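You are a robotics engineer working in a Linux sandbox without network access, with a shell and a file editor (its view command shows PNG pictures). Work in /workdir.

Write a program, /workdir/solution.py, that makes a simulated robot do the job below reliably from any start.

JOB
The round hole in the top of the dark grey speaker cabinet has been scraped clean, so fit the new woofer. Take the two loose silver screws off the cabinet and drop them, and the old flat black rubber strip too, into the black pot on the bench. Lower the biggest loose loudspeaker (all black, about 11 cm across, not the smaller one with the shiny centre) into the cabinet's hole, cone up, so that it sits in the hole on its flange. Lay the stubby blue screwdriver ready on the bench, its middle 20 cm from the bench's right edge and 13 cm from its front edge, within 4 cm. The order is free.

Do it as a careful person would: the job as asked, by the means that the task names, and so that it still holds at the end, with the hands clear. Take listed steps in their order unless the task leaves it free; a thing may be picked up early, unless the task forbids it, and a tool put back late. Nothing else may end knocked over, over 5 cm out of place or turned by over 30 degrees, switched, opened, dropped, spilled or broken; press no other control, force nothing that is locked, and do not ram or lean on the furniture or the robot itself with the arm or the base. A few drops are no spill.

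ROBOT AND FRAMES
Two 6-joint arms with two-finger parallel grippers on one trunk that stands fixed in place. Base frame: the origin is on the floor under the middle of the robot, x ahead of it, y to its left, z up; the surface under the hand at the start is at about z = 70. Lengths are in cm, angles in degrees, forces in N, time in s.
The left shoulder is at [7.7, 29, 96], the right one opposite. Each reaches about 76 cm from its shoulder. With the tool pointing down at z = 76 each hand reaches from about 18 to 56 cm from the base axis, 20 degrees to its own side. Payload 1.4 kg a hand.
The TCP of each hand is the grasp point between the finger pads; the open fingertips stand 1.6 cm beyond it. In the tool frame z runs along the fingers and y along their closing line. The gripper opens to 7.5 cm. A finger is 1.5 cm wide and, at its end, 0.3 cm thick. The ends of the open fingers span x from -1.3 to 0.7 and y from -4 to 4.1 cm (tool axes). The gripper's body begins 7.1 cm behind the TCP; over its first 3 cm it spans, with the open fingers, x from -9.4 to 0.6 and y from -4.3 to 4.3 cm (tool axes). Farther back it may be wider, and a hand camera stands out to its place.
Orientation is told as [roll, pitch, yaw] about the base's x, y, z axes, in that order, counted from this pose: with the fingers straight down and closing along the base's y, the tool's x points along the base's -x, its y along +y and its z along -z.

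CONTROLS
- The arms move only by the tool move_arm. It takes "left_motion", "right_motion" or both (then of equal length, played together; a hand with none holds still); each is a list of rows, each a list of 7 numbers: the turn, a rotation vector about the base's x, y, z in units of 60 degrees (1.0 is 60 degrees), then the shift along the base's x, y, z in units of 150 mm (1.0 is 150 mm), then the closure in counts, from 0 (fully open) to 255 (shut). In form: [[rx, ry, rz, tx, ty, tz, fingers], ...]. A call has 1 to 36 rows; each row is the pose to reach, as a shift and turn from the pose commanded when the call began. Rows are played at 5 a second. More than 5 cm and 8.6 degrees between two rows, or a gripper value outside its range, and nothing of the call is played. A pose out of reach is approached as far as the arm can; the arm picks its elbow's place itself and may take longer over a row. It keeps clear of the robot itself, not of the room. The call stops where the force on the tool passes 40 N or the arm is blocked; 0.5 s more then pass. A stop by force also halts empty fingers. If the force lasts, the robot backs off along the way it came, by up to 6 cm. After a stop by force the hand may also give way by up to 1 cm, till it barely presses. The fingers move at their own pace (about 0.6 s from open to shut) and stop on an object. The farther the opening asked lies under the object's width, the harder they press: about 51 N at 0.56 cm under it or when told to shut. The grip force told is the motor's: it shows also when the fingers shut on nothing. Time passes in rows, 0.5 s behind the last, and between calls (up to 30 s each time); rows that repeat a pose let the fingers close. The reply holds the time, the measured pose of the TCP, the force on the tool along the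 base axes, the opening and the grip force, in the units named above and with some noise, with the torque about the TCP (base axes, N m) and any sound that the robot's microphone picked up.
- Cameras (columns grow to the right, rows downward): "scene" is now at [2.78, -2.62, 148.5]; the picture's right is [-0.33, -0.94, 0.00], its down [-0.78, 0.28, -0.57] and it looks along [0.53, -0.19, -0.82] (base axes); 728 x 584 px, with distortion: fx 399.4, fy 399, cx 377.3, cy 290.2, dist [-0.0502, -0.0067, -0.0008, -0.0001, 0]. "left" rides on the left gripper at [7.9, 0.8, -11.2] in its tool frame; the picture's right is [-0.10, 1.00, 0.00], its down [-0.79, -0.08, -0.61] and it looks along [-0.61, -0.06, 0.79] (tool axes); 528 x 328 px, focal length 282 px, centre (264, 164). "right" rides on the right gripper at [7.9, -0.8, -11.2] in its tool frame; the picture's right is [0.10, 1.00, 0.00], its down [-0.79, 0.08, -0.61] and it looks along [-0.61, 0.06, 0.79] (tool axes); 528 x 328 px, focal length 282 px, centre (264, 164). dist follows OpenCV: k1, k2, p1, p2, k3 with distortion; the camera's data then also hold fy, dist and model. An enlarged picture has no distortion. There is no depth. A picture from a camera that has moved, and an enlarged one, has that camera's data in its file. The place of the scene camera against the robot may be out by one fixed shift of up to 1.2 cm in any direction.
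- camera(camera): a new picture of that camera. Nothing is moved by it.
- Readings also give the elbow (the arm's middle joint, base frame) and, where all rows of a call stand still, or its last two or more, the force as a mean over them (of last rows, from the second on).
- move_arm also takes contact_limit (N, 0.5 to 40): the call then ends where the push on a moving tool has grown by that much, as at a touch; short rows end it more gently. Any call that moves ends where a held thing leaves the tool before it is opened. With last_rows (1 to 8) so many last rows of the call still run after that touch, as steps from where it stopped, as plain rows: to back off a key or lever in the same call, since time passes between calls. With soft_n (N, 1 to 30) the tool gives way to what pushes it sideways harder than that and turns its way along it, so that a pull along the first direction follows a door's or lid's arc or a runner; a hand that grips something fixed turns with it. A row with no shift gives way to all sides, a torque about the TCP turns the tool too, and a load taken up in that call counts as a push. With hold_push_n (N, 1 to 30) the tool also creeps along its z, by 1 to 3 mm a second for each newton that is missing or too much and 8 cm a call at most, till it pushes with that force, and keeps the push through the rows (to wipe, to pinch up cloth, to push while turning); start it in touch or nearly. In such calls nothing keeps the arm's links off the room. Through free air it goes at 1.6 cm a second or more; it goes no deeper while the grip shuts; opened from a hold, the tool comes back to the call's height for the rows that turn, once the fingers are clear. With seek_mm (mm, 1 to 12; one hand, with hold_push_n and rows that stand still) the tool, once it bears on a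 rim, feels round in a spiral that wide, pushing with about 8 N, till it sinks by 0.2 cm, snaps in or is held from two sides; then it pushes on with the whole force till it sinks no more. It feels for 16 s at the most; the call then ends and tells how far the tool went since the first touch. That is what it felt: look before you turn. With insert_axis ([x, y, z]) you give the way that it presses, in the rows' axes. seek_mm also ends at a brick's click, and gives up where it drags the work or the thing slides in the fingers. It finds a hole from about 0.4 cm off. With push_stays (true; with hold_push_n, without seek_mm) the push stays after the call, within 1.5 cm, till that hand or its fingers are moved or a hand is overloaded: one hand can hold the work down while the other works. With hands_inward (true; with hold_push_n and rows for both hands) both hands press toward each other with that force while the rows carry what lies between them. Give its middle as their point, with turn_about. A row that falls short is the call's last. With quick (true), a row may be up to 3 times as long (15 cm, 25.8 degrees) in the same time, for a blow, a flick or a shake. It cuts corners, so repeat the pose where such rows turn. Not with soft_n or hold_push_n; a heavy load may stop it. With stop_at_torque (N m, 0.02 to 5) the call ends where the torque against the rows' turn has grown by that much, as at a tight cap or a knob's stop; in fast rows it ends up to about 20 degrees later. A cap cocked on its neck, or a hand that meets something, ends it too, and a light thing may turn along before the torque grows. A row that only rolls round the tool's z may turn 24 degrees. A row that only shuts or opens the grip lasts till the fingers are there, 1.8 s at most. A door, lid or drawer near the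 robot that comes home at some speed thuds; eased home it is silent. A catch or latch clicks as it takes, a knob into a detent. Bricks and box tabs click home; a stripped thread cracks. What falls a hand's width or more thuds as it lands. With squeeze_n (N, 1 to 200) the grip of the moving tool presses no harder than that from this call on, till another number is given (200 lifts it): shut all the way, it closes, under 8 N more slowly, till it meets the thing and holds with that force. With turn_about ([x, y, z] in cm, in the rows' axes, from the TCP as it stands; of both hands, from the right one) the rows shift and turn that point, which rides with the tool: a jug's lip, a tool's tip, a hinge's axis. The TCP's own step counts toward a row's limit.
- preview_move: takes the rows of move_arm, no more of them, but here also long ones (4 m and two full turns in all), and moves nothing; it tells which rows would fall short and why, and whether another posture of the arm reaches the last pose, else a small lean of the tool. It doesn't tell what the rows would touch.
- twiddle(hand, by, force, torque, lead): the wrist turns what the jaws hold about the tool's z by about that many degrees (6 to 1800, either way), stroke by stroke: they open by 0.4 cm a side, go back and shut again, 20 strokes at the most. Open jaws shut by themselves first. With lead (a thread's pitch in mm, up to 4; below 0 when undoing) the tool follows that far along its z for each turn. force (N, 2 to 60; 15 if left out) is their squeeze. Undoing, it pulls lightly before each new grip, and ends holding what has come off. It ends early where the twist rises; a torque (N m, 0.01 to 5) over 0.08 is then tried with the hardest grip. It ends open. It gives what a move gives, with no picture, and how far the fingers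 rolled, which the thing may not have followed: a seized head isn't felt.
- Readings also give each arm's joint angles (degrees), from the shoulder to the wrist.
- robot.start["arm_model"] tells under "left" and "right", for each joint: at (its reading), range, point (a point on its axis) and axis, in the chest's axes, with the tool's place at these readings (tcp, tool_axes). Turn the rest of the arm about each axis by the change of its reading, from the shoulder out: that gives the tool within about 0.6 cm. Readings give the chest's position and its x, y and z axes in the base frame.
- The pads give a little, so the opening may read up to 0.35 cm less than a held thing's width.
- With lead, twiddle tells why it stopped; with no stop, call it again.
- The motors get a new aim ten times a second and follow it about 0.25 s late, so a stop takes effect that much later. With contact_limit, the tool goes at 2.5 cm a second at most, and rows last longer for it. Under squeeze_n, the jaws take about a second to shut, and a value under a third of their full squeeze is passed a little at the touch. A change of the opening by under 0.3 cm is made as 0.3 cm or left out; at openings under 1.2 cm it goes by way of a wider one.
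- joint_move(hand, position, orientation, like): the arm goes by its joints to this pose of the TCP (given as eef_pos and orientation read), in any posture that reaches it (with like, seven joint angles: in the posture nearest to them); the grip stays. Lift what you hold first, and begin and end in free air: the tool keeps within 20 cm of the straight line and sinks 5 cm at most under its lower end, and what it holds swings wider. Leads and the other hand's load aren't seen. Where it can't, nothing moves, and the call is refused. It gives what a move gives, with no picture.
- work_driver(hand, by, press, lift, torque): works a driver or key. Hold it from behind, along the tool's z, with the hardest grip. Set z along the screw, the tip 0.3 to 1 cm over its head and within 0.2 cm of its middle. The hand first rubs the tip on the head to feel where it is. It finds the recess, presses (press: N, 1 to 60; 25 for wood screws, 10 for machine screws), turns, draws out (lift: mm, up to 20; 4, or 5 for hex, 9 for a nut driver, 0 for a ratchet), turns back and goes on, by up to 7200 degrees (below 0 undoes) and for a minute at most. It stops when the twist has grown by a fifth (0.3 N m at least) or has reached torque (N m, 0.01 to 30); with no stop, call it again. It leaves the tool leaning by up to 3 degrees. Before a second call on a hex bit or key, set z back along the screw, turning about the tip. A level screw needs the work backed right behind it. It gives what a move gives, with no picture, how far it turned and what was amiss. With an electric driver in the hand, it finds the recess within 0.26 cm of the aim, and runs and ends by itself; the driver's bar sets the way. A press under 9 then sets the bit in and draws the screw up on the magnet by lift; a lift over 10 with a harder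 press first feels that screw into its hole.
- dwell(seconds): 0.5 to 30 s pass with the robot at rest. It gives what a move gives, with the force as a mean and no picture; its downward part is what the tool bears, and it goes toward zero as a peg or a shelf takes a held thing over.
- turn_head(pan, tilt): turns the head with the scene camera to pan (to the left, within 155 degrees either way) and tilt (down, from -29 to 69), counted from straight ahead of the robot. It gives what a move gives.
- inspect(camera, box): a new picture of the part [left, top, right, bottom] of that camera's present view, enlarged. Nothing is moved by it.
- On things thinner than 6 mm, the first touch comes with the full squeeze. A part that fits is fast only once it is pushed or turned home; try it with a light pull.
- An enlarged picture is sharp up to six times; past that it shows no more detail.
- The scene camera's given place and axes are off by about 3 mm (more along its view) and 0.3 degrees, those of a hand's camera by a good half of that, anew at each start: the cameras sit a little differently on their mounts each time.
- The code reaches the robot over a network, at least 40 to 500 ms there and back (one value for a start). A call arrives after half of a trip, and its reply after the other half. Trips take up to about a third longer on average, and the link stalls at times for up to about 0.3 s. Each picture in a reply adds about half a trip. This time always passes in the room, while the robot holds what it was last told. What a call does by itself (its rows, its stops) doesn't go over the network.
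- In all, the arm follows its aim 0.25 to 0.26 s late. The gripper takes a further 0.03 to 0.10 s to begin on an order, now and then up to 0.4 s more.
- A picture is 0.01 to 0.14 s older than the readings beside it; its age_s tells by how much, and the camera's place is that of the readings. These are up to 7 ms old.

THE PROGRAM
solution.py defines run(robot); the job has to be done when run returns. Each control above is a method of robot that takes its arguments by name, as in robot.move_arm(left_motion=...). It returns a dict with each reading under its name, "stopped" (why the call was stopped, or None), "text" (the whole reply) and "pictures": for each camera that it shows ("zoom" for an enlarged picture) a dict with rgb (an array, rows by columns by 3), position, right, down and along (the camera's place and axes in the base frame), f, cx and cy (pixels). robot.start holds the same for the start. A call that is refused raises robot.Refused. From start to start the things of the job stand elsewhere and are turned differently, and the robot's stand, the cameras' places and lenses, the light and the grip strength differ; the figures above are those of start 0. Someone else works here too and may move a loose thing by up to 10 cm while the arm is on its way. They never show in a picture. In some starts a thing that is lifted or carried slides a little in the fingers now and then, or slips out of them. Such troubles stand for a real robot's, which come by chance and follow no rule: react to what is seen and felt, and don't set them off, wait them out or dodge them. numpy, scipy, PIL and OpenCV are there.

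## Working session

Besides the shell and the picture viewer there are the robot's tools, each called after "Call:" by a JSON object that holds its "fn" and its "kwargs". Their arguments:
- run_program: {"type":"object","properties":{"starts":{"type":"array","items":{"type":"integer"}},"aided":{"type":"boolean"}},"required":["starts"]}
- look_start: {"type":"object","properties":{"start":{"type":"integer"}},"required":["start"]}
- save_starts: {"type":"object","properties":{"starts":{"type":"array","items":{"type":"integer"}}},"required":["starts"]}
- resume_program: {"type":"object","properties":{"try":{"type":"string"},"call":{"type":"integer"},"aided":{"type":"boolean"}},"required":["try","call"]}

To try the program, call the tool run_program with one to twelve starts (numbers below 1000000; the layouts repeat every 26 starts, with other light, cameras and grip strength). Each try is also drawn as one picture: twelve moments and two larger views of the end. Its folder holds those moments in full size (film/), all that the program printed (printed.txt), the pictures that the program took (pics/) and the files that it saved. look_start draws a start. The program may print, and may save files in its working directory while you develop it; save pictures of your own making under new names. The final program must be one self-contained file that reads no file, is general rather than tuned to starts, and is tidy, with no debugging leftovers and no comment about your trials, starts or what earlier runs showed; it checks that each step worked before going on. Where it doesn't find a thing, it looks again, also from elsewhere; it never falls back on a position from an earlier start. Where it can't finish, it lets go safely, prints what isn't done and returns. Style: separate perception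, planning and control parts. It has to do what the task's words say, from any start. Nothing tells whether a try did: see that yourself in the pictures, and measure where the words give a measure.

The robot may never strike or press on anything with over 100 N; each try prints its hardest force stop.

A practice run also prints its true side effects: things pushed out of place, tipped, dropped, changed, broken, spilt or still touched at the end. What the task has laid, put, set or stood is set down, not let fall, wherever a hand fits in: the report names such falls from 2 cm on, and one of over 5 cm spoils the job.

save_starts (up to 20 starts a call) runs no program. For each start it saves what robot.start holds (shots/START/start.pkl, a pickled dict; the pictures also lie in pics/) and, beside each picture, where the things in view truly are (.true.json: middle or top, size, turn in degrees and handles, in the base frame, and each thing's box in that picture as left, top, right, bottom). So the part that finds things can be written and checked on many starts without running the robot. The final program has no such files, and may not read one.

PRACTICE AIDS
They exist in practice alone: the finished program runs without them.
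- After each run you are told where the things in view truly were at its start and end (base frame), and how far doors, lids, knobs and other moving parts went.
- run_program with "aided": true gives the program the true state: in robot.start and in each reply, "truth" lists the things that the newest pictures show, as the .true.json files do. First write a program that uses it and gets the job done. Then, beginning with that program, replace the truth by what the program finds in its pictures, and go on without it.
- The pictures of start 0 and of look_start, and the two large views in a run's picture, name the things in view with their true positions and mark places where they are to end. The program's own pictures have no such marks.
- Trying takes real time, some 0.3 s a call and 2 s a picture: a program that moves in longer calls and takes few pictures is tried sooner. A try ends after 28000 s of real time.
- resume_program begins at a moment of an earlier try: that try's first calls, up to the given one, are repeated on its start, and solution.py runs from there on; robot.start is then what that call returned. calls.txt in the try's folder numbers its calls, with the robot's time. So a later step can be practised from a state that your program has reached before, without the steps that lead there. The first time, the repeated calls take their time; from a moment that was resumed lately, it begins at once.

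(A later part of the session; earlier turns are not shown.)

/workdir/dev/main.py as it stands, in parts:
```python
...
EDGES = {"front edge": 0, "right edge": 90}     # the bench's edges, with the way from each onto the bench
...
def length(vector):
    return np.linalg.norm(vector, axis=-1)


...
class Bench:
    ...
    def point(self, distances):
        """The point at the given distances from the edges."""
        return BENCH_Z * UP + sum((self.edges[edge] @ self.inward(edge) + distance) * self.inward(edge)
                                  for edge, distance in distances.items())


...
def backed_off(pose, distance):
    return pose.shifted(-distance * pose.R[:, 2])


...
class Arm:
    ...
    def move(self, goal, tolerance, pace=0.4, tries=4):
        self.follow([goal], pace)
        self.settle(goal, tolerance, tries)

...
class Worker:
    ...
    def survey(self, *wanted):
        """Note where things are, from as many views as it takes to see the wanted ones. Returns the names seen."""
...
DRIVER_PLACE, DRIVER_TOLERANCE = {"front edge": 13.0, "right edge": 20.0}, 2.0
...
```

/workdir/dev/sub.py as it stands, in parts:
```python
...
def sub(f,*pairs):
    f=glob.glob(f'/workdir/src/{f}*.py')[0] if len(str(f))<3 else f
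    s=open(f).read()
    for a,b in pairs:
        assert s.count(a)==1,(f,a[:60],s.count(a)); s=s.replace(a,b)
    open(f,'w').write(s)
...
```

```bash
cd /workdir && cat dev/sub.py && cat dev/hook.py && cat dev/x12.py && cat dev/rep.py && ls runs | tail -20
```

```text
import glob
def sub(f,*pairs):
    f=glob.glob(f'/workdir/src/{f}*.py')[0] if len(str(f))<3 else f
    s=open(f).read()
    for a,b in pairs:
        assert s.count(a)==1,(f,a[:60],s.count(a)); s=s.replace(a,b)
    open(f,'w').write(s)
def put(f,start,new):
    "replace the top-level (or same-indent) definition beginning with start"
    import re
    f=glob.glob(f'/workdir/src/{f}*.py')[0]; s=open(f).read(); assert s.count('\n'+start)==1,(f,start,s.count('\n'+start))
    i=s.index('\n'+start)+1; ind=len(start)-len(start.lstrip())
    m=re.compile(r'\n\n+(?= {0,%d}\S)'%ind).search(s,i); j=m.start() if m else len(s.rstrip())
    open(f,'w').write(s[:i]+new.strip('\n')+s[j:])
# ---- development hook
import sys as _sys, functools as _ft, time as _time
_sys.path.insert(0,'/workdir/dev')
np.set_printoptions(precision=2,suppress=True,linewidth=200)
_log=open('log.txt','w'); _n=[0]; _T={}; _rig=[None]
def _p(*a): print(*a,file=_log,flush=True)
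def _f(x):
    if isinstance(x,Pose): return f'<{x.p} y{x.yaw:.0f} t{x.tilt:.1f}>'
    if isinstance(x,Pattern): return [k for k,v in globals().items() if isinstance(v,Pattern) and v.probes is x.probes][0]
    if isinstance(x,View): return x.camera
    if isinstance(x,Screw): return f'S{x.head if x.upright else _f(x.lying)}'
    if isinstance(x,list) and len(x)>6: return _f(x[len(x)//2])
    if isinstance(x,(list,tuple)): return '('+' '.join(map(_f,x))+')'
    if isinstance(x,np.ndarray) and x.shape==(3,3): return f'az{bearing(x[:,2]):.0f}/{np.degrees(np.arccos(np.clip(-x[2,2],-1,1))):.0f}'
    if isinstance(x,float): return f'{x:.2f}'
    return str(x) if x is None or isinstance(x,(str,int,np.ndarray,np.bool_)) else '.'
def _wrap(f,name):
    @_ft.wraps(f)
    def g(*a,**k):
        if name.startswith('Worker'): _p('##',name)
        try: r=f(*a,**k)
        except Failed as e: _p('  !!',name,e); raise
        if hasattr(r,'__next__') and not name.startswith('Worker'): _S.clear(); r=list(r); _p('  ',name,_f(a[1]),'->',len(r),_f(r[:3]),np.array(_S[:3])); return iter(r)
        if not name.startswith('Worker'): _p('  ',name,_f(a),'->',_f(r))
        return r
    return g
for _k in list(globals()):
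    if _k.startswith(('find_','sight_','screws_on')) or _k in('fit_ring','fit_held_woofer','fit_woofer','bench_yaw','confirm','hole_filling'): globals()[_k]=_wrap(globals()[_k],_k)
for _C in (Step,IntoPot,Screws,Strip,Woofer,Screwdriver):
  for _k,_v in list(vars(_C).items()):
    if _k in('done','take','put','let_go','set_down','release','push'): setattr(_C,_k,_wrap(_v,'Worker.'+_C.__name__+'.'+_k))
_fin=Step.finish
def _finish(self):
    r=_fin(self); b=self.scene.bench
    _p('#### FINISHED',self.name,r,self.rig.readings['time_s'],'goal',b.point(DRIVER_PLACE) if len(b.edges)==2 else None,'yaw',b.yaw); return r
Step.finish=_finish
_S=[]
_ch=cheapest
def cheapest(o,what):
    o=list(o); _p('   plan',what,_f(min(o,key=lambda x:x[0],default=None))); return _ch(o,what)
_run=run
def run(robot):
    global camera_shift
    if robot.start['time_s']>1:
        camera_shift=lambda *a:np.zeros(3); robot.start['pictures']={h:robot.camera(camera=h)['pictures'][h] for h in SIDE}
    try: _run(robot)
    except SystemExit: print('CUT')
_call=Rig.call
def _c(self,control,**a):
    if _n[0]>420: raise SystemExit
    _rig[0]=self; _n[0]+=1; r=_call(self,control,**a)
    if control=='move_arm':
        h='left' if 'left_motion' in a else 'right'; P=self.arms[h].pose; m=a[h+'_motion']
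        _p(f'   [{_n[0]}] {h[0]} {len(m)}r',np.array(m[-1][3:6])*15,'->',P.p,_f(P.R),'F',r[h+'_ft_force'],'gap',r[h+'_finger_gap'],r['stopped'] or '',*(['q',r[h+'_joint angles']] if r['stopped'] else []),*[k for k in a if 'motion' not in k],*[l for l in r['text'].split('\n') if 'sound' in l.lower() or 'leant' in l or 'out of reach' in l])
    else:
        _p(f'   [{_n[0]}]',control,a.get('camera',''))
        for t in r.get('truth') or []:
            if any(w in t['name'] for w in('screw','strip','four-inch','pot','subwoofer')) and 'centre' in t:
                v=(t['centre'],t.get('yaw'),t.get('tilt'))
                if v not in _T.setdefault(t['name'],[v]): _p('       TRUE',t['name'],*v)
                _T[t['name']].append(v)
    return r
Rig.call=_c
_cmd={}
_c1=Rig.call
def _c2(self,control,**a):
    if control=='move_arm':
        h='left' if 'left_motion' in a else 'right'; _cmd.setdefault(h,self.arms[h].reading)
    r=_c1(self,control,**a)
    if control=='move_arm':
        _cmd[h]=C=_cmd[h].moved(np.array(a[h+'_motion'][-1][:6])*(60,60,60,15,15,15)); P=self.arms[h].reading; e=P.step_to(C)
        if self.arms[h].holding: _p('   ERR',_n[0],'pos %.1f rot %.1f'%(length(e[3:]),length(e[:3])),'dq',(posture(h,C)-posture(h,P)).round(1),'B' if r['stopped'] else '')
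        if r['stopped']: _p('   TXT',r['text'].replace('\n',' | ')[:600]); raise SystemExit
    return r
Rig.call=_c2
def _put(self):
    arm=self.arm; self.hover()
    for k in range(3):
        for d in ((0,0,-1),(0,0,.5),(0,0,.5),(-1,0,0),(1,0,0),(0,0,1),(0,0,2)): arm.shift(np.array(d,float),.3)
    raise SystemExit
Woofer.put=_put
import sys,glob,re; sys.path.insert(0,'/workdir/dev')
import numpy as np
from truth import full
np.set_printoptions(precision=1,suppress=True)
for d in sorted(glob.glob(f'/workdir/runs/{sys.argv[1]}_*'),key=lambda d:int(d.split('start')[1])):
    s=int(d.split('start')[1]); F=full(s); L=open(d+'/log.txt').read()
    g=re.findall(r'goal \[(.*?)\]',L); calls=re.findall(r'^   \[(\d+)\]',L,re.M)[-1]
    seq=''.join({'Screws':'s','Strip':'t','Woofer':'W','Screwdriver':'D'}[x] for x in re.findall(r'## Worker\.(\w+)\.take',L))
    print(s,f'L{s%26}',calls,seq,'true goal',F['goal'][:2],'est',g and "None" not in g[-1] and (np.array(g[-1].split(),float)-F['goal'])[:2],'hole',F['hole'][:2])
058_start340
058_start341
058_start342
058_start343
058_start344
058_start345
059_start400
059_start401
059_start402
059_start403
059_start404
059_start405
059_start406
059_start407
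059_start408
059_start409
059_start410
059_start411
060_start409
061_start409
```

```bash
cd /workdir && cat src/3_planning.py
```

```text
# --------------------------------------------------------------------------
# Planning: from poses of things to poses and paths of a hand
# --------------------------------------------------------------------------

SCREW_GAP, PINCH_GAP, WOOFER_GAP, DRIVER_GAP, FULL_GAP = 2.6, 3.8, 2.8, 6.4, 7.5
FINGER_WIDTH = 1.5
FINGER_CORNER = np.array([0.6, 0.0, 1.6])    # the lowest point of leaning fingers
HEAD_DEPTH = 1.05                            # how far that goes below the head of an upright screw
PAST_FINGERS, AT_FINGERTIPS, BETWEEN_FINGERS = 19, 23, 27    # lines of sight of the hand's camera, from the tool's z
CLOSE_VIEW = 23.0                            # from the hand's camera to a small thing on the bench
HOVER = 15.0                                 # so high the woofer clears the cabinet, though the arm sags
SECOND_GRASP = 30.0                          # the cost of setting a thing down and taking it anew
WOOFER_SOLIDS = [(circle(EAR_RADIUS, 12), 0.5), (circle(MAGNET_RADIUS, 8) - WOOFER_HEIGHT * UP, 0.5)]


@dataclass
class Scene:
    """The bench, and the poses of the things as last seen."""
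    bench: Bench = field(default_factory=Bench)
    poses: dict = field(default_factory=dict)

    def in_front(self, points, margin=1.0):
        """Which points are over the uncluttered part of the bench, in front of the cabinet."""
        return (((self.poses["cabinet"].p - points) @ heading(self.bench.yaw) > 8 + 2 * margin)
                & self.bench.holds(points, margin))

    def beside_pot(self, points):
        """Which points are over that part of the bench, and not in the pot."""
        return self.in_front(points) & ("pot" not in self.poses or self.blocks()["pot"].distance(points) > 0)

    def bare(self, points, margin=1.0):
        """Which points are over that part of the bench, and clear of the larger things on it."""
        things = [block for name, block in self.blocks().items() if name in self.poses]
        return self.in_front(points, margin) & np.all([thing.distance(points) > 1.3 * margin for thing in things], 0)

    def free_spots(self):
        """Points of the bench where there is room to set a thing down."""
        spots = np.array(list(product(range(28, 55, 4), range(-40, 41, 5), [BENCH_Z])))
        return spots[self.bare(spots, 7)]

    def edge_area(self, edge):
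        """The middle and the reach of the area in which an edge of the bench is looked for."""
        cabinet = Pose.level(self.poses["cabinet"].p, self.bench.yaw)
        return (cabinet.apply((-45, 15, 0)), 26) if edge == "front edge" else (cabinet.apply((-25, -22, 0)), 20)

    def blocks(self):
        shapes = {"pot": ((0, 0, 0), (0, 0), POT_RING + 0.2),
                  "woofer": ((0, 0, 0), (0, 0), EAR_RADIUS),
                  "screwdriver": ((0, 0, DRIVER_RADIUS), (3.1, 0), DRIVER_RADIUS),
                  "cabinet": ((np.mean(CABINET_X), 0, 0), (np.ptp(CABINET_X) / 2, CABINET_HALF_WIDTH), 0)}
        blocks = {name: Block(self.poses[name] @ Pose.level(top), half_size, radius)
                  for name, (top, half_size, radius) in shapes.items() if name in self.poses}
        blocks["plate"] = replace(PLATE, radius=0.5)
        blocks["trunk"] = Block(Pose.level((-2, 0, 170)), (7, 7))
        blocks["bench"] = Block(Pose.level((0, 0, BENCH_Z)), radius=200)
        if "cabinet" in self.poses:
            cabinet = self.poses["cabinet"]
            for x, y in CABINET_FEET:
                blocks["foot", x, y] = Block(cabinet @ Pose.level((x, y, FOOT_HEIGHT)), radius=FOOT_RADIUS)
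            back = at_height(cabinet.p + 42 * heading(self.bench.yaw), BENCH_Z + 10)
            blocks["back of the bench"] = Block(Pose.level(back, self.bench.yaw), (50, 100))
        return blocks


@dataclass
class Space:
    """The room that an arm has. Its fingers and load may come near the blocks named in touching."""
    hand: str
    blocks: dict
    gap: float
    touching: tuple = ()
    load: tuple = ()

    def clearances(self, angles):
        """How far the arm, and the fingers with their load, are from the nearest block."""
        joints, tool = skeleton(self.hand, angles)
        fingers = finger_solids(tool, self.gap) + [(tool.apply(points), radius) for points, radius in self.load]
        least = []
        for solids, ignored in ((arm_solids(joints, tool), ()), (fingers, self.touching)):
            points = np.vstack([points for points, _ in solids])
            radii = np.concatenate([np.full(len(points), radius) for points, radius in solids])
            least.append(min((block.distance(points) - radii).min()
                             for name, block in self.blocks.items() if name not in ignored))
        return np.array(least)

    def strain(self, *poses):
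        """A cost that grows as the poses come near joint limits and obstacles; infinite beyond them."""
        postures = (posture(self.hand, pose) for pose in poses)
        postures = list(takewhile(lambda angles: joint_margin(angles) > 2, postures))
        if len(postures) < len(poses):
            return np.inf
        margin = min(map(joint_margin, postures))
        arm, fingers = np.min([self.clearances(angles) for angles in postures], axis=0)
        if min(arm, fingers) < 0.1:
            return np.inf
        stretch = max(0, STEADY_ELBOW - min(angles[2] for angles in postures))
        return 10 / min(margin, 20) + (stretch / 10) ** 2 + 4 / min(arm, 4) + 0.7 / min(fingers, 2)

    def taking(self, view, *poses):
        """The strain of a look with the fingers wide open, or of the poses that follow, whichever is more."""
        strain = self.strain(*poses)
        return max(strain, replace(self, gap=FULL_GAP).strain(view)) if np.isfinite(strain) else strain

    def burden(self, angles):
        """A cost that grows once the load is so far out that it bends the wrist's soft joint too much."""
        joints, tool = skeleton(self.hand, angles)
        lever = (tool.apply(self.load[0][0].mean(0)) - joints[2]) @ heading(angles[0])
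        return max(0, lever - 19) ** 2 / 8

    def route(self, start, goal):
        """Tool poses from start to goal, straight in the joints or by way of one other posture.

        A load is kept as level as can be.
        """
        ends = np.array([posture(self.hand, start), posture(self.hand, goal)])
        first, last = map(self.clearances, ends)
        detours = np.random.default_rng(0).normal(0, np.outer(np.linspace(0, 45, 150), (1, 1, 1, 1, 1, 0)))
        best, least = None, np.inf
        for via in (ends.mean(0) + detours).clip(*(JOINT_LIMITS + (6, -6)).T):
            cost = length(ends - via).sum() / 100
            if cost < least:
                postures = np.vstack([np.linspace(ends[0], via, 10)[:-1], np.linspace(via, ends[1], 10)])
                path = [skeleton(self.hand, angles)[1] for angles in postures]
                if self.load:
                    path = [unrolled(pose) for pose in path]
                    postures = [posture(self.hand, pose) for pose in path]
                    cost += (3 * max(abs(pose.R[2, 2]) for pose in path) + max(0, -min(map(joint_margin, postures)))
                             + max(map(self.burden, postures)) / 40 + max(pose.p[2] for pose in path) / 25)
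                for angles, pose in zip(postures, path):
                    wanted = np.minimum(first + 0.3 * length(pose.p - start.p), last + 0.3 * length(pose.p - goal.p))
                    if cost < least:
                        cost += np.sum((wanted.clip(max=4.5) - self.clearances(angles)).clip(0) ** 2)
                if cost < least:
                    best, least = path, cost
        return best[1:-1] + [goal]

    def low_route(self, start, goal):
        """A route at the goal's height if that is free, so that a load that slips does not fall far."""
        path = replace(self, load=()).route(start, goal)
        low = [Pose(at_height(pose.p, goal.p[2]), pose.R) for pose in path]
        return low if np.isfinite(self.strain(*low)) else path


def ranked(options):
    """The feasible ones among (cost, plan) pairs, the cheapest first."""
    return sorted((option for option in options if np.isfinite(option[0])), key=lambda option: option[0])


def cheapest(options, what):
    for _, plan in ranked(options):
        return plan
    raise Failed(f"no way to {what}")


def tool_at(point, axes, tool_point=FINGERTIP):
    """The tool pose that brings one of its points to point."""
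    return Pose(point - axes @ tool_point, axes)


def viewing(point, axes, distance, sight=AT_FINGERTIPS):
    return tool_at(point, axes, CAMERA + distance * turn("y", -sight) @ UP)


def unrolled(pose):
    """The pose rolled about the fingers till its x is level."""
    return pose @ Pose.level((0, 0, 0), wrap(bearing((pose.R[2, 1], -pose.R[2, 0])), 180))


def backed_off(pose, distance):
    return pose.shifted(-distance * pose.R[:, 2])


def parking(hand):
    return Pose(np.array([15.0, 52.0 * SIDE[hand], 104.0]), tool_axes(68 * SIDE[hand], 22))


def facing(hand, point):
    return bearing(point - shoulder(hand))


def plan_showing(scene, hand, pose, load):
    """The pose with the whole arm swung just so far that it does not hide its load from the head."""
    def options():
        for swing in range(-20, 81, 10):
            swung = Pose.level(shoulder(hand), -SIDE[hand] * swing) @ pose.shifted(-shoulder(hand))
            joints, _ = skeleton(hand, posture(hand, swung))
            forearm = np.vstack([np.linspace(joints[1], joints[2], 8), joints[3]]) - EYE
            sights = unit(swung.apply(load[0][0]) - EYE)
            hidden = np.mean(length(np.cross(forearm[:, None], sights)).min(0) < 6)
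            yield Space(hand, scene.blocks(), 0.0, load=load).strain(swung) + abs(swing) / 10 + 50 * hidden, swung

    return cheapest(options(), "show it to the camera")


def plan_overlook(scene, hand, point, azimuth, distance):
    """A pose from which the hand's camera looks at point as steeply as the arm allows."""
    space = Space(hand, scene.blocks(), SCREW_GAP)
    poses = {lean: viewing(point, tool_axes(azimuth, lean), distance, PAST_FINGERS) for lean in range(20, 65, 5)}
    return cheapest(((space.strain(pose) + lean / 20, pose) for lean, pose in poses.items()), "look closely")


def plan_look_down(scene, point):
    """A hand, and a pose from which its camera looks down at point, the picture's long side along x."""
    def options():
        for hand, azimuth, lean, distance in product(SIDE, range(0, 360, 15), (-15, 0), (26, 32)):
            pose = viewing(point, tool_axes(azimuth, lean), distance, BETWEEN_FINGERS)
            cost = Space(hand, scene.blocks(), FULL_GAP).strain(pose) + lean / 15 - distance / 6 - 2 * abs(pose.R[0, 1])
            yield cost, (hand, pose)

    return cheapest(options(), "look at the bench")


def screw_grasp(point, axes, depth):
    """Fingers on both sides of a point, their corner so deep below it and their edges equally far from it."""
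    slope = length(axes[:2, 2]) / -axes[2, 2]
    beyond = (depth * slope - min(depth / slope, FINGER_WIDTH)) / 2
    return tool_at(point + beyond * heading(bearing(axes[:, 2])) - depth * UP, axes, FINGER_CORNER)


def screw_view(hand, head, axes):
    """The nearest steady pose from which the hand's camera sees the screw against what it stands on."""
    axes = tool_axes(bearing(axes[:, 2]), min(np.degrees(np.arccos(-axes[2, 2])), 54))
    for distance in range(18, 27, 2):
        pose = viewing(head, axes, distance, PAST_FINGERS)
        if posture(hand, pose)[2] > STEADY_ELBOW - 10:
            break
    return pose


def screw_options(scene, cabinet, screws, hands):
    """Costs of the hands and their axes for taking the first screw.

    The fingertips keep away from the cabinet's edge; a screw that lies is best taken from above, across its shank.
    """
    screw, *others = screws
    blocks = replace(scene, poses=scene.poses | {"cabinet": cabinet}).blocks()
    blocks |= {other: Block(Pose.level(cabinet.apply(other.head)), radius=0.4) for other in others}
    point = cabinet.apply(screw.head if screw.upright else screw.lying.p)
    depth = HEAD_DEPTH if screw.upright else SCREW_RADIUS
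    for hand in hands:
        dropping, space = drop_cost(scene, hand), Space(hand, blocks, SCREW_GAP, ("cabinet",))
        for skew, lean in product(range(-56, 57, 8), range(2, 75, 3)):
            azimuth = facing(hand, point) + skew
            grasp = screw_grasp(point, tool_axes(azimuth, lean), depth)
            strain = space.strain(grasp, grasp.shifted(2 * UP), screw_view(hand, point, grasp.R))
            tips = grasp.apply(FINGER_CORNER + np.outer((-1, 1), (0, SCREW_GAP / 2, 0)))
            overhang = max(0, 1.4 + blocks["cabinet"].distance(tips - 5 * UP).max())
            askew = abs(lean - 45) if screw.upright else lean + abs(wrap(azimuth - cabinet.yaw - screw.lying.yaw, 180))
            yield dropping + strain + 3 * overhang ** 2 + askew / 20 + abs(skew) / 50, (hand, grasp.R)


def pinching_options(scene, thing, places):
    """Costs of the hands and their poses in the frame of a thin thing on the bench, at one of the places along it.

    Shutting fingers turn a skew thing straight.
    """
    for hand in SIDE:
        dropping, space = drop_cost(scene, hand), Space(hand, scene.blocks(), PINCH_GAP, ("bench",))
        for end, skew, lean, along in product((0, 180), (-30, 0, 30), range(-30, 31, 10), places):
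            grip = tool_at(np.array([along, 0, 0]), tool_axes(end + skew, lean))
            grasp = thing @ grip
            strain = space.taking(viewing(thing.p, grasp.R, CLOSE_VIEW), grasp)
            yield dropping + strain + abs(lean + 10) / 20 + abs(along) + abs(skew) / 12, (hand, grip)


def over_pot(pot, axes):
    return tool_at(pot.p + 7 * UP - 6 * at_height(axes[:, 2], 0), axes)


def drop_options(scene, hand, best_lean=30):
    """Costs and tool axes for letting something go in the pot's mouth."""
    pot, space = scene.poses["pot"], Space(hand, scene.blocks(), 2.0, ("pot",))
    for skew, lean in product(range(-45, 46, 15), range(20, 51, 5)):
        axes = tool_axes(facing(hand, pot.p) + skew, lean)
        strain = space.strain(over_pot(pot, axes), tool_at(pot.p - 2 * UP, axes))
        yield strain + abs(lean - best_lean) / 20 + abs(skew) / 100, axes


def drop_cost(scene, hand):
    return min(cost for cost, _ in drop_options(scene, hand)) + length(scene.poses["pot"].p - shoulder(hand)) / 20


def ear_grip(ear, skew, lean, roll):
    """The tool in the woofer's frame, one finger above an ear and one below."""
    return tool_at(WOOFER_RADIUS * heading(ear) - 0.12 * UP, tool_axes(ear + 180 + skew, lean, roll), (-0.3, 0, 0.7))


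def tipping(tool):
    """The shift that tips the woofer toward the slope of leaning fingers, which would squeeze a level flange out."""
    return -tool.R[2, 2] * (5 * UP + 4 * heading(bearing(tool.R[:, 2])))


def woofer_in_hand(skew, roll, droop=4):
    """The woofer in the tool's frame, once the fingers have drawn its flange flat between them."""
    return ear_grip(0, skew, 90 + droop, roll).inverse().shifted(0.35 * UP)


def woofer_load(skew, roll):
    return tuple((woofer_in_hand(skew, roll).apply(points), radius) for points, radius in WOOFER_SOLIDS)


def woofer_view(woofer, grasp):
    """A pose behind the grasp, dipped no more than the hand's camera needs to see the top of the flange."""
    dip = Rotation.from_rotvec(max(0, 130 - grasp.tilt) * unit(np.cross(UP, grasp.R[:, 2])), degrees=True)
    return viewing(woofer.p, dip.as_matrix() @ grasp.R, 26)


def seating_options(scene, hand, skew, roll):
    """Costs and tool poses that hold the woofer in the hole, its far side on the panel."""
    cabinet = scene.poses["cabinet"]
    space = Space(hand, scene.blocks(), 1.0, ("cabinet", "woofer"))
    loaded = replace(space, load=woofer_load(skew, roll))
    for azimuth, lean in product(range(-120, 121, 5), (80, 84, 88)):
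        seat = tool_at(cabinet.p + 0.9 * UP, tool_axes(azimuth, lean, roll), woofer_in_hand(skew, roll).p)
        strain = space.strain(seat, seat.shifted(HOVER * UP), backed_off(seat, 3))
        if np.isfinite(strain):
            yield strain + loaded.burden(posture(hand, seat)) + (88 - lean) / 10, seat


def coming_from(start, hand, options):
    """The options, each dearer by how far the joints have to turn from start."""
    return [(cost + length(posture(hand, pose) - posture(hand, start)) / 100, pose) for cost, pose in options]


def woofer_options(scene, woofer, skews=range(-60, 61, 10)):
    """Costs of the ways to pinch the woofer; very dear where the hand can't go on to seat it."""
    for hand, skew, roll in product(SIDE, skews, (-90, 90)):
        space, seats = Space(hand, scene.blocks(), WOOFER_GAP, ("woofer",)), None
        for ear, lean, slant in product(range(0, 360, 90), range(40, 81, 5), (0, 0.4)):
            grip, lift = ear_grip(ear, skew, lean, roll), UP + slant * heading(0)
            grasp = woofer @ grip
            strain = space.taking(woofer_view(woofer, grasp), grasp, backed_off(grasp, 3),
                                  *(grasp.shifted(tipping(grasp) + height * lift) for height in (0, 4, 8)))
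            if np.isfinite(strain):
                seats = list(seating_options(scene, hand, skew, roll)) if seats is None else seats
                seating = min((cost for cost, _ in coming_from(grasp, hand, seats)), default=SECOND_GRASP)
                steepness = ((80 - lean) / 15) ** 2
                yield seating + strain + steepness + (skew / 20) ** 2 + 5 * slant, (hand, grip, skew, roll, lift)


def nudging_options(scene, best_azimuth):
    """Costs of the hands and their paths for pushing in over the rim of the hole."""
    hole = scene.poses["cabinet"].p
    for hand, azimuth, lean, roll in product(SIDE, range(-120, 121, 10), (70, 80), (-90, 0, 90)):
        path = [tool_at(hole + height * UP - out * heading(azimuth), tool_axes(azimuth, lean, roll))
                for out, height in ((10, 6), (8, 1.8), (2, 1.8))]
        strain = Space(hand, scene.blocks(), 0.0, ("woofer",)).strain(*path)
        yield strain + abs(wrap(azimuth - best_azimuth)) / 10, (hand, path)


def righting_options(scene, woofer):
    """Costs of the hands and their paths for tipping a toppled woofer back by the top of its flange."""
    face = bearing(woofer.R[:, 2])
    for hand, skew, lean in product(SIDE, range(-180, 180, 15), range(0, 41, 10)):
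        path = [tool_at(at_height(woofer.p + out * heading(face), TOPPLED_Z + height), tool_axes(face + skew, -lean))
                for out, height in ((3, 9), (2, 3.7), (-7, 3.7))]
        yield Space(hand, scene.blocks(), 0.0, ("woofer",)).strain(*path) + abs(skew) / 100, (hand, path)


def laying_options(space, thing, grip, spot):
    """Costs and poses at spot for a thing that was taken, with grip, from the pose thing."""
    for spin in range(-180, 180, 15):
        pose = Pose.level(at_height(spot, thing.p[2]), thing.yaw + spin)
        tool = pose @ grip
        yield space.strain(tool, tool.shifted(6 * UP), backed_off(tool, 3)) + abs(spin) / 400, pose


def handle_options(space, screwdriver):
    """Costs and tool poses, in the screwdriver's frame, for gripping its handle."""
    for end, skew, lean, cant in product((0, 180), (-20, 0, 20), range(-30, 31, 15), range(-40, 41, 10)):
        grip = tool_at(np.array([DRIVER_HANDLE, 0, 0]), turn("x", cant) @ tool_axes(end + skew, lean), (-0.3, 0, 0.7))
        grasp = screwdriver @ grip
        strain = space.taking(viewing(screwdriver.p, grasp.R, CLOSE_VIEW), grasp, backed_off(grasp, 4))
        yield strain + ((lean + 5) / 25) ** 2 + (cant / 20) ** 2 + abs(skew) / 15, grip


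def screwdriver_options(scene, screwdriver, goal):
    """Costs of the hands and their grips for taking the screwdriver and laying it at goal."""
    for hand in SIDE:
        space = Space(hand, scene.blocks(), DRIVER_GAP, ("bench", "screwdriver"))
        for cost, grip in ranked(handle_options(space, screwdriver))[:40]:
            yield cost + min(cost for cost, _ in laying_options(space, screwdriver, grip, goal)), (hand, grip)
```

```bash
cd /workdir && python3 - <<'Q'
import sys; sys.path.insert(0,'dev')
from sub import sub
sub('6',
('''    offset = None       # from where the survey saw the screwdriver to where the hand found it

    def done(self):
        self.worker.survey(*EDGES, self.name)
        return length((self.scene.poses[self.name].p - self.scene.bench.point(DRIVER_PLACE))[:2]) < DRIVER_TOLERANCE
''','''    offset = None       # from where the survey saw the screwdriver to where the hand found it
    lifted = False      # and not laid down since; where it slips out, it is laid anew

    def done(self):
        self.worker.survey(*EDGES, self.name)
        miss = self.scene.poses[self.name].p - self.scene.bench.point(DRIVER_PLACE)
        return length(miss[:2]) < DRIVER_TOLERANCE and not self.lifted
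'''),
('''        del self.scene.poses[self.name]
        arm.move(backed_off(grasp, 4), 1.0, tries=2)
''','''        del self.scene.poses[self.name]
        self.lifted = True
        arm.move(backed_off(grasp, 4), 1.0, tries=2)
'''),
('''"lay it in its place"))
''','''"lay it in its place"))
        self.lifted = False
'''))
Q
grep -v 'find_\|confirm' runs/060_start409/log.txt | cut -c1-220 | head -120
```

```text
## Worker.Woofer.done
   [1] camera scene
   fit_ring (scene <[51.38 25.61 78.5 ] y0 t0.0> 5.10) -> <[51.35 25.6  78.5 ] y0 t0.4>
   bench_yaw (scene [51.35 25.6  78.5 ]) -> -0.49
   fit_ring (scene <[68.58 -3.19 86.9 ] y0 t0.0> 5.54) -> <[68.54 -3.19 86.9 ] y0 t0.3>
   [2] inspect scene
   fit_ring (scene <[68.54 -3.19 86.9 ] y0 t0.3> 5.54) -> <[68.72 -3.29 86.62] y-0 t0.1>
   [3] inspect scene
   fit_woofer (scene <[43.96  7.92 74.8 ] y0 t0.0> 0.30) -> <[44.12  8.01 74.67] y13 t0.0>
   [4] inspect scene
   [5] inspect scene
   [6] inspect scene
   [7] inspect scene
   [8] inspect scene
## Worker.Woofer.take
   plan reach it (7.92 (left <[-6.37  0.06  0.12] y110 t110.0> 20 90 [0. 0. 1.]))
   [9] l 2r [0. 0. 0.] -> [ 14.81  51.99 104.33] az67/22 F [-0.3, -0.4, -0.9] gap 7.5 
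   [10] l 33r [ 19.88 -47.56 -21.63] -> [34.66  4.53 82.88] az33/50 F [-0.5, 2.4, 0.5] gap 7.5 
   [11] camera left
   [12] inspect left
   fit_woofer (left <[44.12  8.01 74.8 ] y13 t0.0> 3.00) -> <[42.85  6.05 74.56] y14 t4.3>
   [13] l 2r [0. 0. 0.] -> [34.69  5.7  83.71] az35/52 F [0.2, 2.2, 0.8] gap 2.86 
   [14] l 18r [-0.63 -0.28 -7.37] -> [34.16  4.21 75.59] az34/70 F [-0.5, -4.4, -1.6] gap 2.86 
   [15] l 9r [ 2.74  1.23 -0.21] -> [36.45  5.45 74.57] az33/70 F [-0.2, -3.7, -2.4] gap 2.86 
   [16] l 7r [1.15 0.75 1.71] -> [37.42  6.31 76.  ] az33/70 F [-0.6, -7.1, -6.5] gap 2.87 
   [17] l 5r [0. 0. 0.] -> [37.94  6.41 77.  ] az32/73 F [0.6, -0.5, -1.5] gap 0.19  squeeze_n
   [18] l 21r [ 0. -0. 13.] -> [37.24  6.49 86.71] az34/66 F [0.0, -0.8, -7.2] gap 0.19 
## Worker.Woofer.put
   plan seat it from this grasp (4.27 <[69.24  3.42 87.99] y15 t92.0>)
   plan show it to the camera (1.85 <[ 69.24   3.42 102.99] y15 t92.0>)
   [19] l 36r [  5.61 -18.65  10.46] -> [ 42.09 -10.97  94.77] az-55/42 F [2.7, -4.4, -5.9] gap 0.19 
   [20] l 36r [26.73 16.09  4.16] -> [70.4   3.58 99.06] az-75/88 F [-6.0, -0.4, -3.5] gap 0.19 
   [21] inspect scene
       TRUE new four-inch woofer [71.0, -3.6, 94.3] 53.0 17
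   fit_woofer (scene <[68.87 -3.4  97.85] y83 t20.9>) -> <[68.46 -2.79 99.25] y91 t22.9>
   fit_held_woofer (scene <[69.74 -3.09 98.48] y83 t17.3> 6) -> <[68.46 -2.79 99.25] y91 t22.9>
   [22] l 16r [ 1.   -1.57 -2.98] -> [71.51  2.59 96.01] az-76/88 F [-18.5, 4.5, -2.5] gap 0.19 
   [23] l 3r [-0.09 -0.11  0.71] -> [71.56  2.44 94.51] az-75/87 F [-0.4, 0.2, -0.8] gap 0.19 stopped in row 3 (left hand): the arm was blocked; the commanded pose is now the measured one q [12.5, 71.6, 0.0, 49.6, -23.7,
  !! Worker.Woofer.put the left arm was stopped: stopped in row 3 (left hand): the arm was blocked; the commanded pose is now the measured one
   [24] l 10r [ 0.03 -0.01  7.23] -> [71.72  2.81 95.25] az-74/82 F [2.8, -0.2, -0.3] gap 0.19 stopped in row 10 (left hand): the arm was blocked; the commanded pose is now the measured one q [12.4, 69.3, 0.0, 45.6, -8.4
## Worker.Step.let_go
## Worker.Woofer.set_down
   plan set it down (10.44 <[44.  10.  74.8] y13 t0.0>)
   [25] l 36r [-30.09   3.7   23.04] -> [ 41.1    6.36 114.62] az-30/53 F [2.8, -1.7, -3.6] gap 0.18 
   [26] l 36r [ -4.1    2.45 -34.22] -> [36.59  8.9  82.44] az34/63 F [0.6, 1.6, -4.7] gap 0.18 
   [27] l 12r [ 1.26 -0.36 -4.08] -> [37.8   8.48 78.17] az33/70 F [-1.0, 2.4, -2.3] gap 0.18 
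## Worker.Woofer.release
   [28] l 12r [ 0.04 -0.06 -3.3 ] -> [38.42  8.26 77.15] az32/74 F [-2.0, 2.3, 1.6] gap 0.18 
   [29] l 2r [0. 0. 0.] -> [38.46  8.21 77.18] az32/75 F [-1.3, 2.7, 1.2] gap 1.29 
   [30] l 24r [-3.57 -2.33 -0.  ] -> [35.18  6.07 77.6 ] az32/76 F [1.1, 4.5, 1.6] gap 1.28 
   [31] l 9r [-0.75 -0.77  6.42] -> [34.29  5.58 83.3 ] az32/77 F [1.7, 1.5, -2.4] gap 1.28 
## Worker.Woofer.done
   [32] l 34r [-19.48  46.29  20.66] -> [ 15.06  51.82 104.82] az70/22 F [2.0, 2.2, 2.3] gap 1.28 
   [33] inspect scene
       TRUE new four-inch woofer [45.2, 10.8, 72.4] 165.0 0
   fit_woofer (scene <[68.72 -3.29 86.92] y36 t0.0> 4) -> None
   hole_filling (scene <[68.72 -3.29 86.62] y36 t0.0>) -> 0.00
   [34] camera scene
   fit_ring (scene <[51.38 25.6  78.5 ] y0 t0.0> 5.10) -> <[51.35 25.59 78.5 ] y0 t0.4>
   fit_ring (scene <[68.58 -3.19 86.9 ] y0 t0.0> 5.54) -> <[68.54 -3.19 86.9 ] y0 t0.2>
   [35] inspect scene
   fit_ring (scene <[68.54 -3.19 86.9 ] y0 t0.2> 5.54) -> <[68.73 -3.29 86.61] y-0 t0.1>
   [36] inspect scene
   fit_woofer (scene <[45.05 11.04 74.8 ] y0 t0.0> 0.30) -> <[45.19 11.15 74.66] y30 t0.0>
   [37] inspect scene
   [38] inspect scene
## Worker.Woofer.take
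   plan reach it (7.02 (left <[-6.31  0.3   0.12] y90 t110.0> 0 90 [0. 0. 1.]))
   [39] l 2r [0. 0. 0.] -> [ 15.08  51.71 104.76] az69/22 F [0.9, 1.4, 1.1] gap 7.46 
   [40] l 32r [ 20.41 -43.6  -22.19] -> [35.42  7.9  82.73] az31/50 F [-0.6, 2.8, 1.7] gap 7.46 
   [41] inspect left
   fit_woofer (left <[45.19 11.15 74.8 ] y30 t0.0> 3.00) -> <[44.08  9.18 74.65] y31 t4.3>
   [42] l 2r [0. 0. 0.] -> [35.21  9.14 83.33] az33/51 F [-0.6, 2.9, 1.4] gap 2.78 
   [43] l 13r [ 0.09 -2.05 -7.44] -> [35.54  5.72 75.26] az30/70 F [-0.3, 2.0, 2.0] gap 2.78 
   [44] l 3r [ 0.29 -0.09  0.56] -> [35.61  5.85 75.43] az31/70 F [-0.7, 3.4, -0.1] gap 2.78 
   [45] l 3r [ 0.17 -0.1   0.27] -> [35.82  5.74 75.43] az30/70 F [-0.1, -4.0, -2.9] gap 2.78 
   [46] l 3r [ 0.01 -0.03  0.22] -> [35.77  5.71 75.52] az30/70 F [0.8, 1.4, -0.5] gap 2.78 
   [47] l 3r [0.05 0.   0.19] -> [35.9   5.65 75.73] az30/70 F [0.0, -3.2, -2.8] gap 2.78 
   [48] l 9r [ 2.47  1.39 -0.93] -> [38.18  7.39 75.01] az30/70 F [-0.4, -1.1, -2.7] gap 2.78 
   [49] l 3r [-0.03 -0.04 -0.47] -> [38.29  7.14 75.  ] az30/70 F [-0.6, 2.2, 1.6] gap 2.78 
   [50] l 7r [1.22 0.62 2.23] -> [39.35  7.74 76.23] az30/69 F [0.3, -4.0, -2.9] gap 2.79 
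   [51] l 5r [0. 0. 0.] -> [39.68  7.91 77.32] az30/72 F [-0.2, -1.4, -2.2] gap 0.19  squeeze_n
   [52] l 21r [ 0.04 -0.06 13.05] -> [39.02  7.73 87.21] az30/65 F [-0.1, 4.6, -5.3] gap 0.19 
## Worker.Woofer.put
   plan seat it from this grasp (4.38 <[67.86  3.34 88.02] y10 t92.0>)
   plan show it to the camera (1.86 <[ 67.86   3.34 103.02] y10 t92.0>)
   [53] l 36r [  5.96 -20.26  14.07] -> [42.74 -9.83 93.56] az-58/44 F [0.0, -0.5, -2.6] gap 0.19 stopped in row 36 (left hand): the arm was blocked; the commanded pose is now the measured one q [50.2, 25.9, 0.0, 97.9, 1
  !! Worker.Woofer.put the left arm was stopped: stopped in row 36 (left hand): the arm was blocked; the commanded pose is now the measured one
   [54] l 10r [0. 0. 7.] -> [ 43.03 -10.09  98.41] az-59/43 F [-0.1, 0.1, -9.3] gap 0.19 
   [55] l 4r [-0.29  0.1   1.5 ] -> [ 42.89 -10.03 100.05] az-59/44 F [1.3, -0.9, -7.7] gap 0.19 
## Worker.Woofer.put
   plan seat it from this grasp (3.65 <[67.86  3.34 88.02] y10 t92.0>)
   plan show it to the camera (1.86 <[ 67.86   3.34 103.02] y10 t92.0>)
   [56] l 36r [25.19 13.61  1.95] -> [ 69.41   2.02 102.25] az-79/93 F [-6.3, 0.8, -3.3] gap 0.19 
   [57] inspect scene
       TRUE new four-inch woofer [71.1, -5.0, 98.1] 59.0 14
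   fit_woofer (scene <[ 69.35  -4.02 101.21] y99 t16.7>) -> <[ 69.15  -3.81 102.29] y97 t19.1>
   fit_held_woofer (scene <[ 70.22  -4.62 101.84] y99 t11.7> 6) -> <[ 69.15  -3.81 102.29] y97 t19.1>
   [58] l 15r [ 0.41  0.12 -6.07] -> [69.6   2.33 96.49] az-81/88 F [-13.8, 2.5, -3.4] gap 0.19 
   [59] l 3r [-0.   -0.31  1.04] -> [69.61  2.18 96.32] az-81/88 F [-15.1, 3.8, -4.9] gap 0.19 
   [60] l 8r [-0.02  0.01 -4.29] -> [69.62  2.36 94.44] az-80/88 F [-2.5, 0.8, -1.7] gap 0.19 
   [61] l 3r [ 0.07 -0.14 -0.48] -> [69.63  2.3  94.35] az-80/88 F [1.2, -0.1, -3.2] gap 0.19 
   [62] l 10r [-0.36  0.05 -3.77] -> [69.24  2.18 93.7 ] az-80/90 F [2.0, -0.1, -0.3] gap 0.19 
   [63] l 5r [ 0.16  0.27 -2.04] -> [69.27  2.28 93.61] az-80/90 F [-4.9, 1.1, -0.7] gap 0.19 
  !! Worker.Woofer.put it does not go down into the hole
   [64] l 10r [-0.11  0.02  8.42] -> [68.78  2.54 91.82] az-80/85 F [-0.3, 0.8, -1.4] gap 0.19 stopped in row 10 (left hand): the arm was blocked; the commanded pose is now the measured one q [12.1, 68.5, 0.0, 58.4, -23.
## Worker.Step.let_go
## Worker.Woofer.set_down
   plan set it down (9.61 <[44.  10.  74.8] y30 t0.0>)
   [65] l 36r [-30.48   4.43  -6.9 ] -> [37.92  6.82 83.78] az30/64 F [-1.1, 2.2, -3.7] gap 0.19 
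   [66] l 14r [ 0.62  0.03 -5.25] -> [38.52  7.02 78.28] az30/70 F [-1.4, 4.2, -2.6] gap 0.19 
## Worker.Woofer.release
   [67] l 12r [ 0.08 -0.13 -3.29] -> [39.17  6.74 77.05] az30/75 F [-1.2, 1.7, 1.8] gap 0.19 
   [68] l 2r [0. 0. 0.] -> [39.18  6.71 77.  ] az30/75 F [-0.6, 3.5, 1.8] gap 1.3 
   [69] l 24r [-3.39 -2.19  0.06] -> [35.89  4.82 77.52] az31/76 F [0.9, 5.2, 2.5] gap 1.29 
   [70] l 9r [-0.77 -0.73  6.43] -> [35.03  4.34 83.36] az31/76 F [0.6, -0.3, -3.0] gap 1.29 
## Worker.Woofer.done
   [71] l 34r [-20.26  47.53  20.58] -> [ 15.    51.72 104.73] az71/23 F [2.1, 1.8, 2.7] gap 1.29 
   [72] inspect scene
       TRUE new four-inch woofer [45.6, 9.9, 72.4] 165.0 0
```

```bash
cd /workdir && cut -c1-260 runs/061_start409/log.txt | grep -v 'find_\|confirm' | tail -40; cat dev/sag.py | head -40
```

```text
   [8] l 2r [0. 0. 0.] -> [ 14.85  52.03 104.31] az67/22 F [0.2, 0.1, -0.5] gap 7.5 
   [9] l 33r [ 19.86 -47.6  -21.61] -> [34.61  4.59 82.92] az33/50 F [-2.6, 9.0, 2.2] gap 7.5 
   [10] camera left
   [11] inspect left
   fit_woofer (left <[44.14  8.01 74.8 ] y13 t0.0> 3.00) -> <[42.78  6.02 74.64] y14 t4.6>
   [12] l 2r [0. 0. 0.] -> [34.53  5.81 83.79] az36/52 F [-0.5, 4.5, 0.2] gap 2.86 
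   [13] l 10r [-0.57 -0.41 -7.09] -> [34.11  4.22 75.83] az33/70 F [0.2, 2.8, 2.6] gap 2.86 
   [14] l 9r [ 2.69  1.34 -0.44] -> [36.41  5.41 74.63] az33/70 F [-0.7, -6.9, -4.5] gap 2.86 
   [15] l 7r [1.15 0.74 1.72] -> [37.37  6.25 75.96] az33/70 F [-1.2, -4.5, -4.3] gap 2.87 
   [16] l 5r [0. 0. 0.] -> [38.    6.33 77.01] az33/73 F [0.0, -2.9, -1.8] gap 0.19  squeeze_n
   [17] l 21r [ 0. -0. 13.] -> [37.2   6.39 86.81] az34/66 F [0.2, 1.3, -8.0] gap 0.19 
   ERR 17 pos 3.2 rot 4.6 dq [ 0.2 -2.4 -1.   1.2  4.5  1.1] 
   plan seat it from this grasp (4.28 <[69.24  3.42 87.99] y15 t92.0>)
   plan show it to the camera (1.85 <[ 69.24   3.42 102.99] y15 t92.0>)
   [18] l 36r [  5.43 -18.63  10.31] -> [ 41.95 -11.03  94.81] az-55/42 F [0.7, -3.0, -6.8] gap 0.19 
   ERR 18 pos 5.8 rot 9.1 dq [ 0.4 -2.6 -2.2 -4.3 -0.   0.9] 
   [19] l 36r [26.82 16.1   4.17] -> [70.34  3.54 99.22] az-76/88 F [-7.6, 1.1, -4.6] gap 0.19 
   ERR 19 pos 5.2 rot 9.7 dq [ 0.3 -1.4 -2.4 -5.2 -1.4  0.8] 
   [20] inspect scene
   fit_woofer (scene <[68.91 -2.83 98.13] y83 t14.5>) -> <[70.28 -2.94 97.15] y86 t16.0>
   fit_held_woofer (scene <[69.64 -3.13 98.66] y83 t16.8> 6) -> <[70.28 -2.94 97.15] y86 t16.0>
   [21] l 4r [ 0.05 -0.01 -2.29] -> [70.43  3.48 97.76] az-76/88 F [3.0, -0.4, -3.8] gap 0.19 
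   ERR 21 pos 4.3 rot 8.6 dq [ 0.4 -1.6 -1.4 -4.1 -1.4  1.6] 
   [22] l 3r [ 0.06 -0.01  1.18] -> [70.37  3.46 97.64] az-76/88 F [-6.8, 0.7, -5.0] gap 0.19 
   ERR 22 pos 5.6 rot 9.6 dq [ 0.4 -2.  -2.7 -3.8 -1.3  1.2] 
   [23] l 3r [0.  0.  0.5] -> [70.41  3.55 97.79] az-76/88 F [1.5, -0.8, -7.5] gap 0.19 
   ERR 23 pos 6.0 rot 9.9 dq [ 0.3 -2.1 -3.  -3.6 -1.3  1.2] 
   [24] l 4r [-1.13 -0.3  -0.23] -> [69.49  3.49 96.33] az-76/87 F [9.9, -1.7, -6.8] gap 0.19 
   ERR 24 pos 7.2 rot 11.4 dq [-0.  -3.9 -1.3 -5.  -0.8  1.2] 
   [25] l 4r [ 1.15  0.39 -1.2 ] -> [70.12  3.66 97.88] az-76/88 F [-10.1, 1.5, -4.1] gap 0.19 
   ERR 25 pos 4.5 rot 8.3 dq [ 0.3 -0.6 -3.8 -2.8 -1.2  1.2] 
   [26] l 4r [-0.08  0.02  2.43] -> [70.36  3.72 98.72] az-75/88 F [2.8, -1.5, -6.4] gap 0.19 
   ERR 26 pos 6.1 rot 10.0 dq [ 0.2 -2.1 -3.5 -2.8 -1.2  1.7] 
   [27] l 5r [ 0.05 -0.01  2.24] -> [ 70.72   3.62 100.56] az-75/88 F [-4.4, 0.6, -6.5] gap 0.19 
   ERR 27 pos 6.5 rot 10.2 dq [ 0.3 -2.8 -2.9 -2.7 -1.2  1.9] 
   [28] l 4r [ 0.06 -0.01 -2.44] -> [70.63  3.65 99.53] az-76/88 F [6.2, -1.5, -2.7] gap 0.19 
   ERR 28 pos 5.0 rot 9.4 dq [ 0.2 -1.9 -1.6 -4.5 -1.1  1.4] 
   [29] l 3r [-0.04  0.01  1.5 ] -> [70.45  3.83 95.67] az-75/85 F [1.1, 0.1, -2.4] gap 0.19 stopped in row 3 (left hand): the arm was blocked; the commanded pose is now the measured one q [11.5, 64.7, 0.0, 55.2, -18.0, 27.0, -81.3]
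   ERR 29 pos 10.4 rot 17.6 dq [ 0.3 -4.  -4.1 -7.6 -2.2  2. ] B
   TXT time_s: 302.3 | left_eef_pos: [70.45, 3.83, 95.67] | left_orientation: [84.3, -19.3, -163.1] | left_ft_force: [1.1, 0.1, -2.4] | left_torque: [0.3, -0.23, 0.0] | left_finger_gap: 0.19 | left_grasp_force: 53.5 | left_joint angles: [11.5, 64.7, 0.0, 55.2,
import glob,re,sys,pickle; sys.path.insert(0,'/workdir/dev')
from main import *
np.set_printoptions(precision=2,suppress=True)
def rows(pat='0[3-9]*'):
  for d in sorted(glob.glob(f'/workdir/runs/{pat}/log.txt')):
    cmd={}; stage=''; skew=roll=0
    for l in open(d):
        if l.startswith('## '): stage=l.split()[1]
        m=re.search(r'plan reach it \(\S+ \(\w+ <.*?> (\S+) (\S+?)[ )]',l)
        if m and 'Woofer' in stage: skew,roll=int(m[1]),int(m[2])
        m=re.match(r'   \[(\d+)\] (.) (\d+)r \[(.*?)\] -> \[(.*?)\] az(\S+)/(\S+) F \[(.*?)\] gap (\S+)(.*)',l)
        if not m: continue
        h=m[2]; s,p=(np.array(m[i].split(),float) for i in (4,5))
        if length(p[:2]-(15,52 if h=='l' else -52))<2: cmd[h]=p.copy(); prev=np.zeros(3); continue
        if h not in cmd: continue
        cmd[h]=cmd[h]+s; e=cmd[h]-p; b='blocked' in m[10]
        if 'Woofer' in stage and .1<float(m[9])<.45: yield dict(n=d.split('/')[-2].replace('_start','/')+':'+m[1],h={'l':'left','r':'right'}[h],p=p,az=float(m[6]),lean=float(m[7]),e=e,b=b,prev=prev,skew=skew,roll=roll,stage=stage,rows=int(m[3]),txt=m[10])
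        prev=e
        if 'stopped' in m[10] or 'hold_push' in m[10]: del cmd[h]
if __name__=='__main__':
    R=list(rows()); print(len(R))
    for r in R:
        if r['b']: print('B',r['n'],r['rows'],r['txt'][:19],'prev',r['prev'],length(r['prev']).round(1),'after',length(r['e']).round(1))
    best={}
    for r in R:
        if not r['b']: k=r['n'].split(':')[0]; best[k]=max(best.get(k,(0,)),(round(float(length(r['e'])),1),r['az']))
    print(sorted(((v,k) for k,v in best.items()),reverse=True)[:14]); print(np.percentile([v[0] for v in best.values()],[10,50,75,90]),len(best))
```

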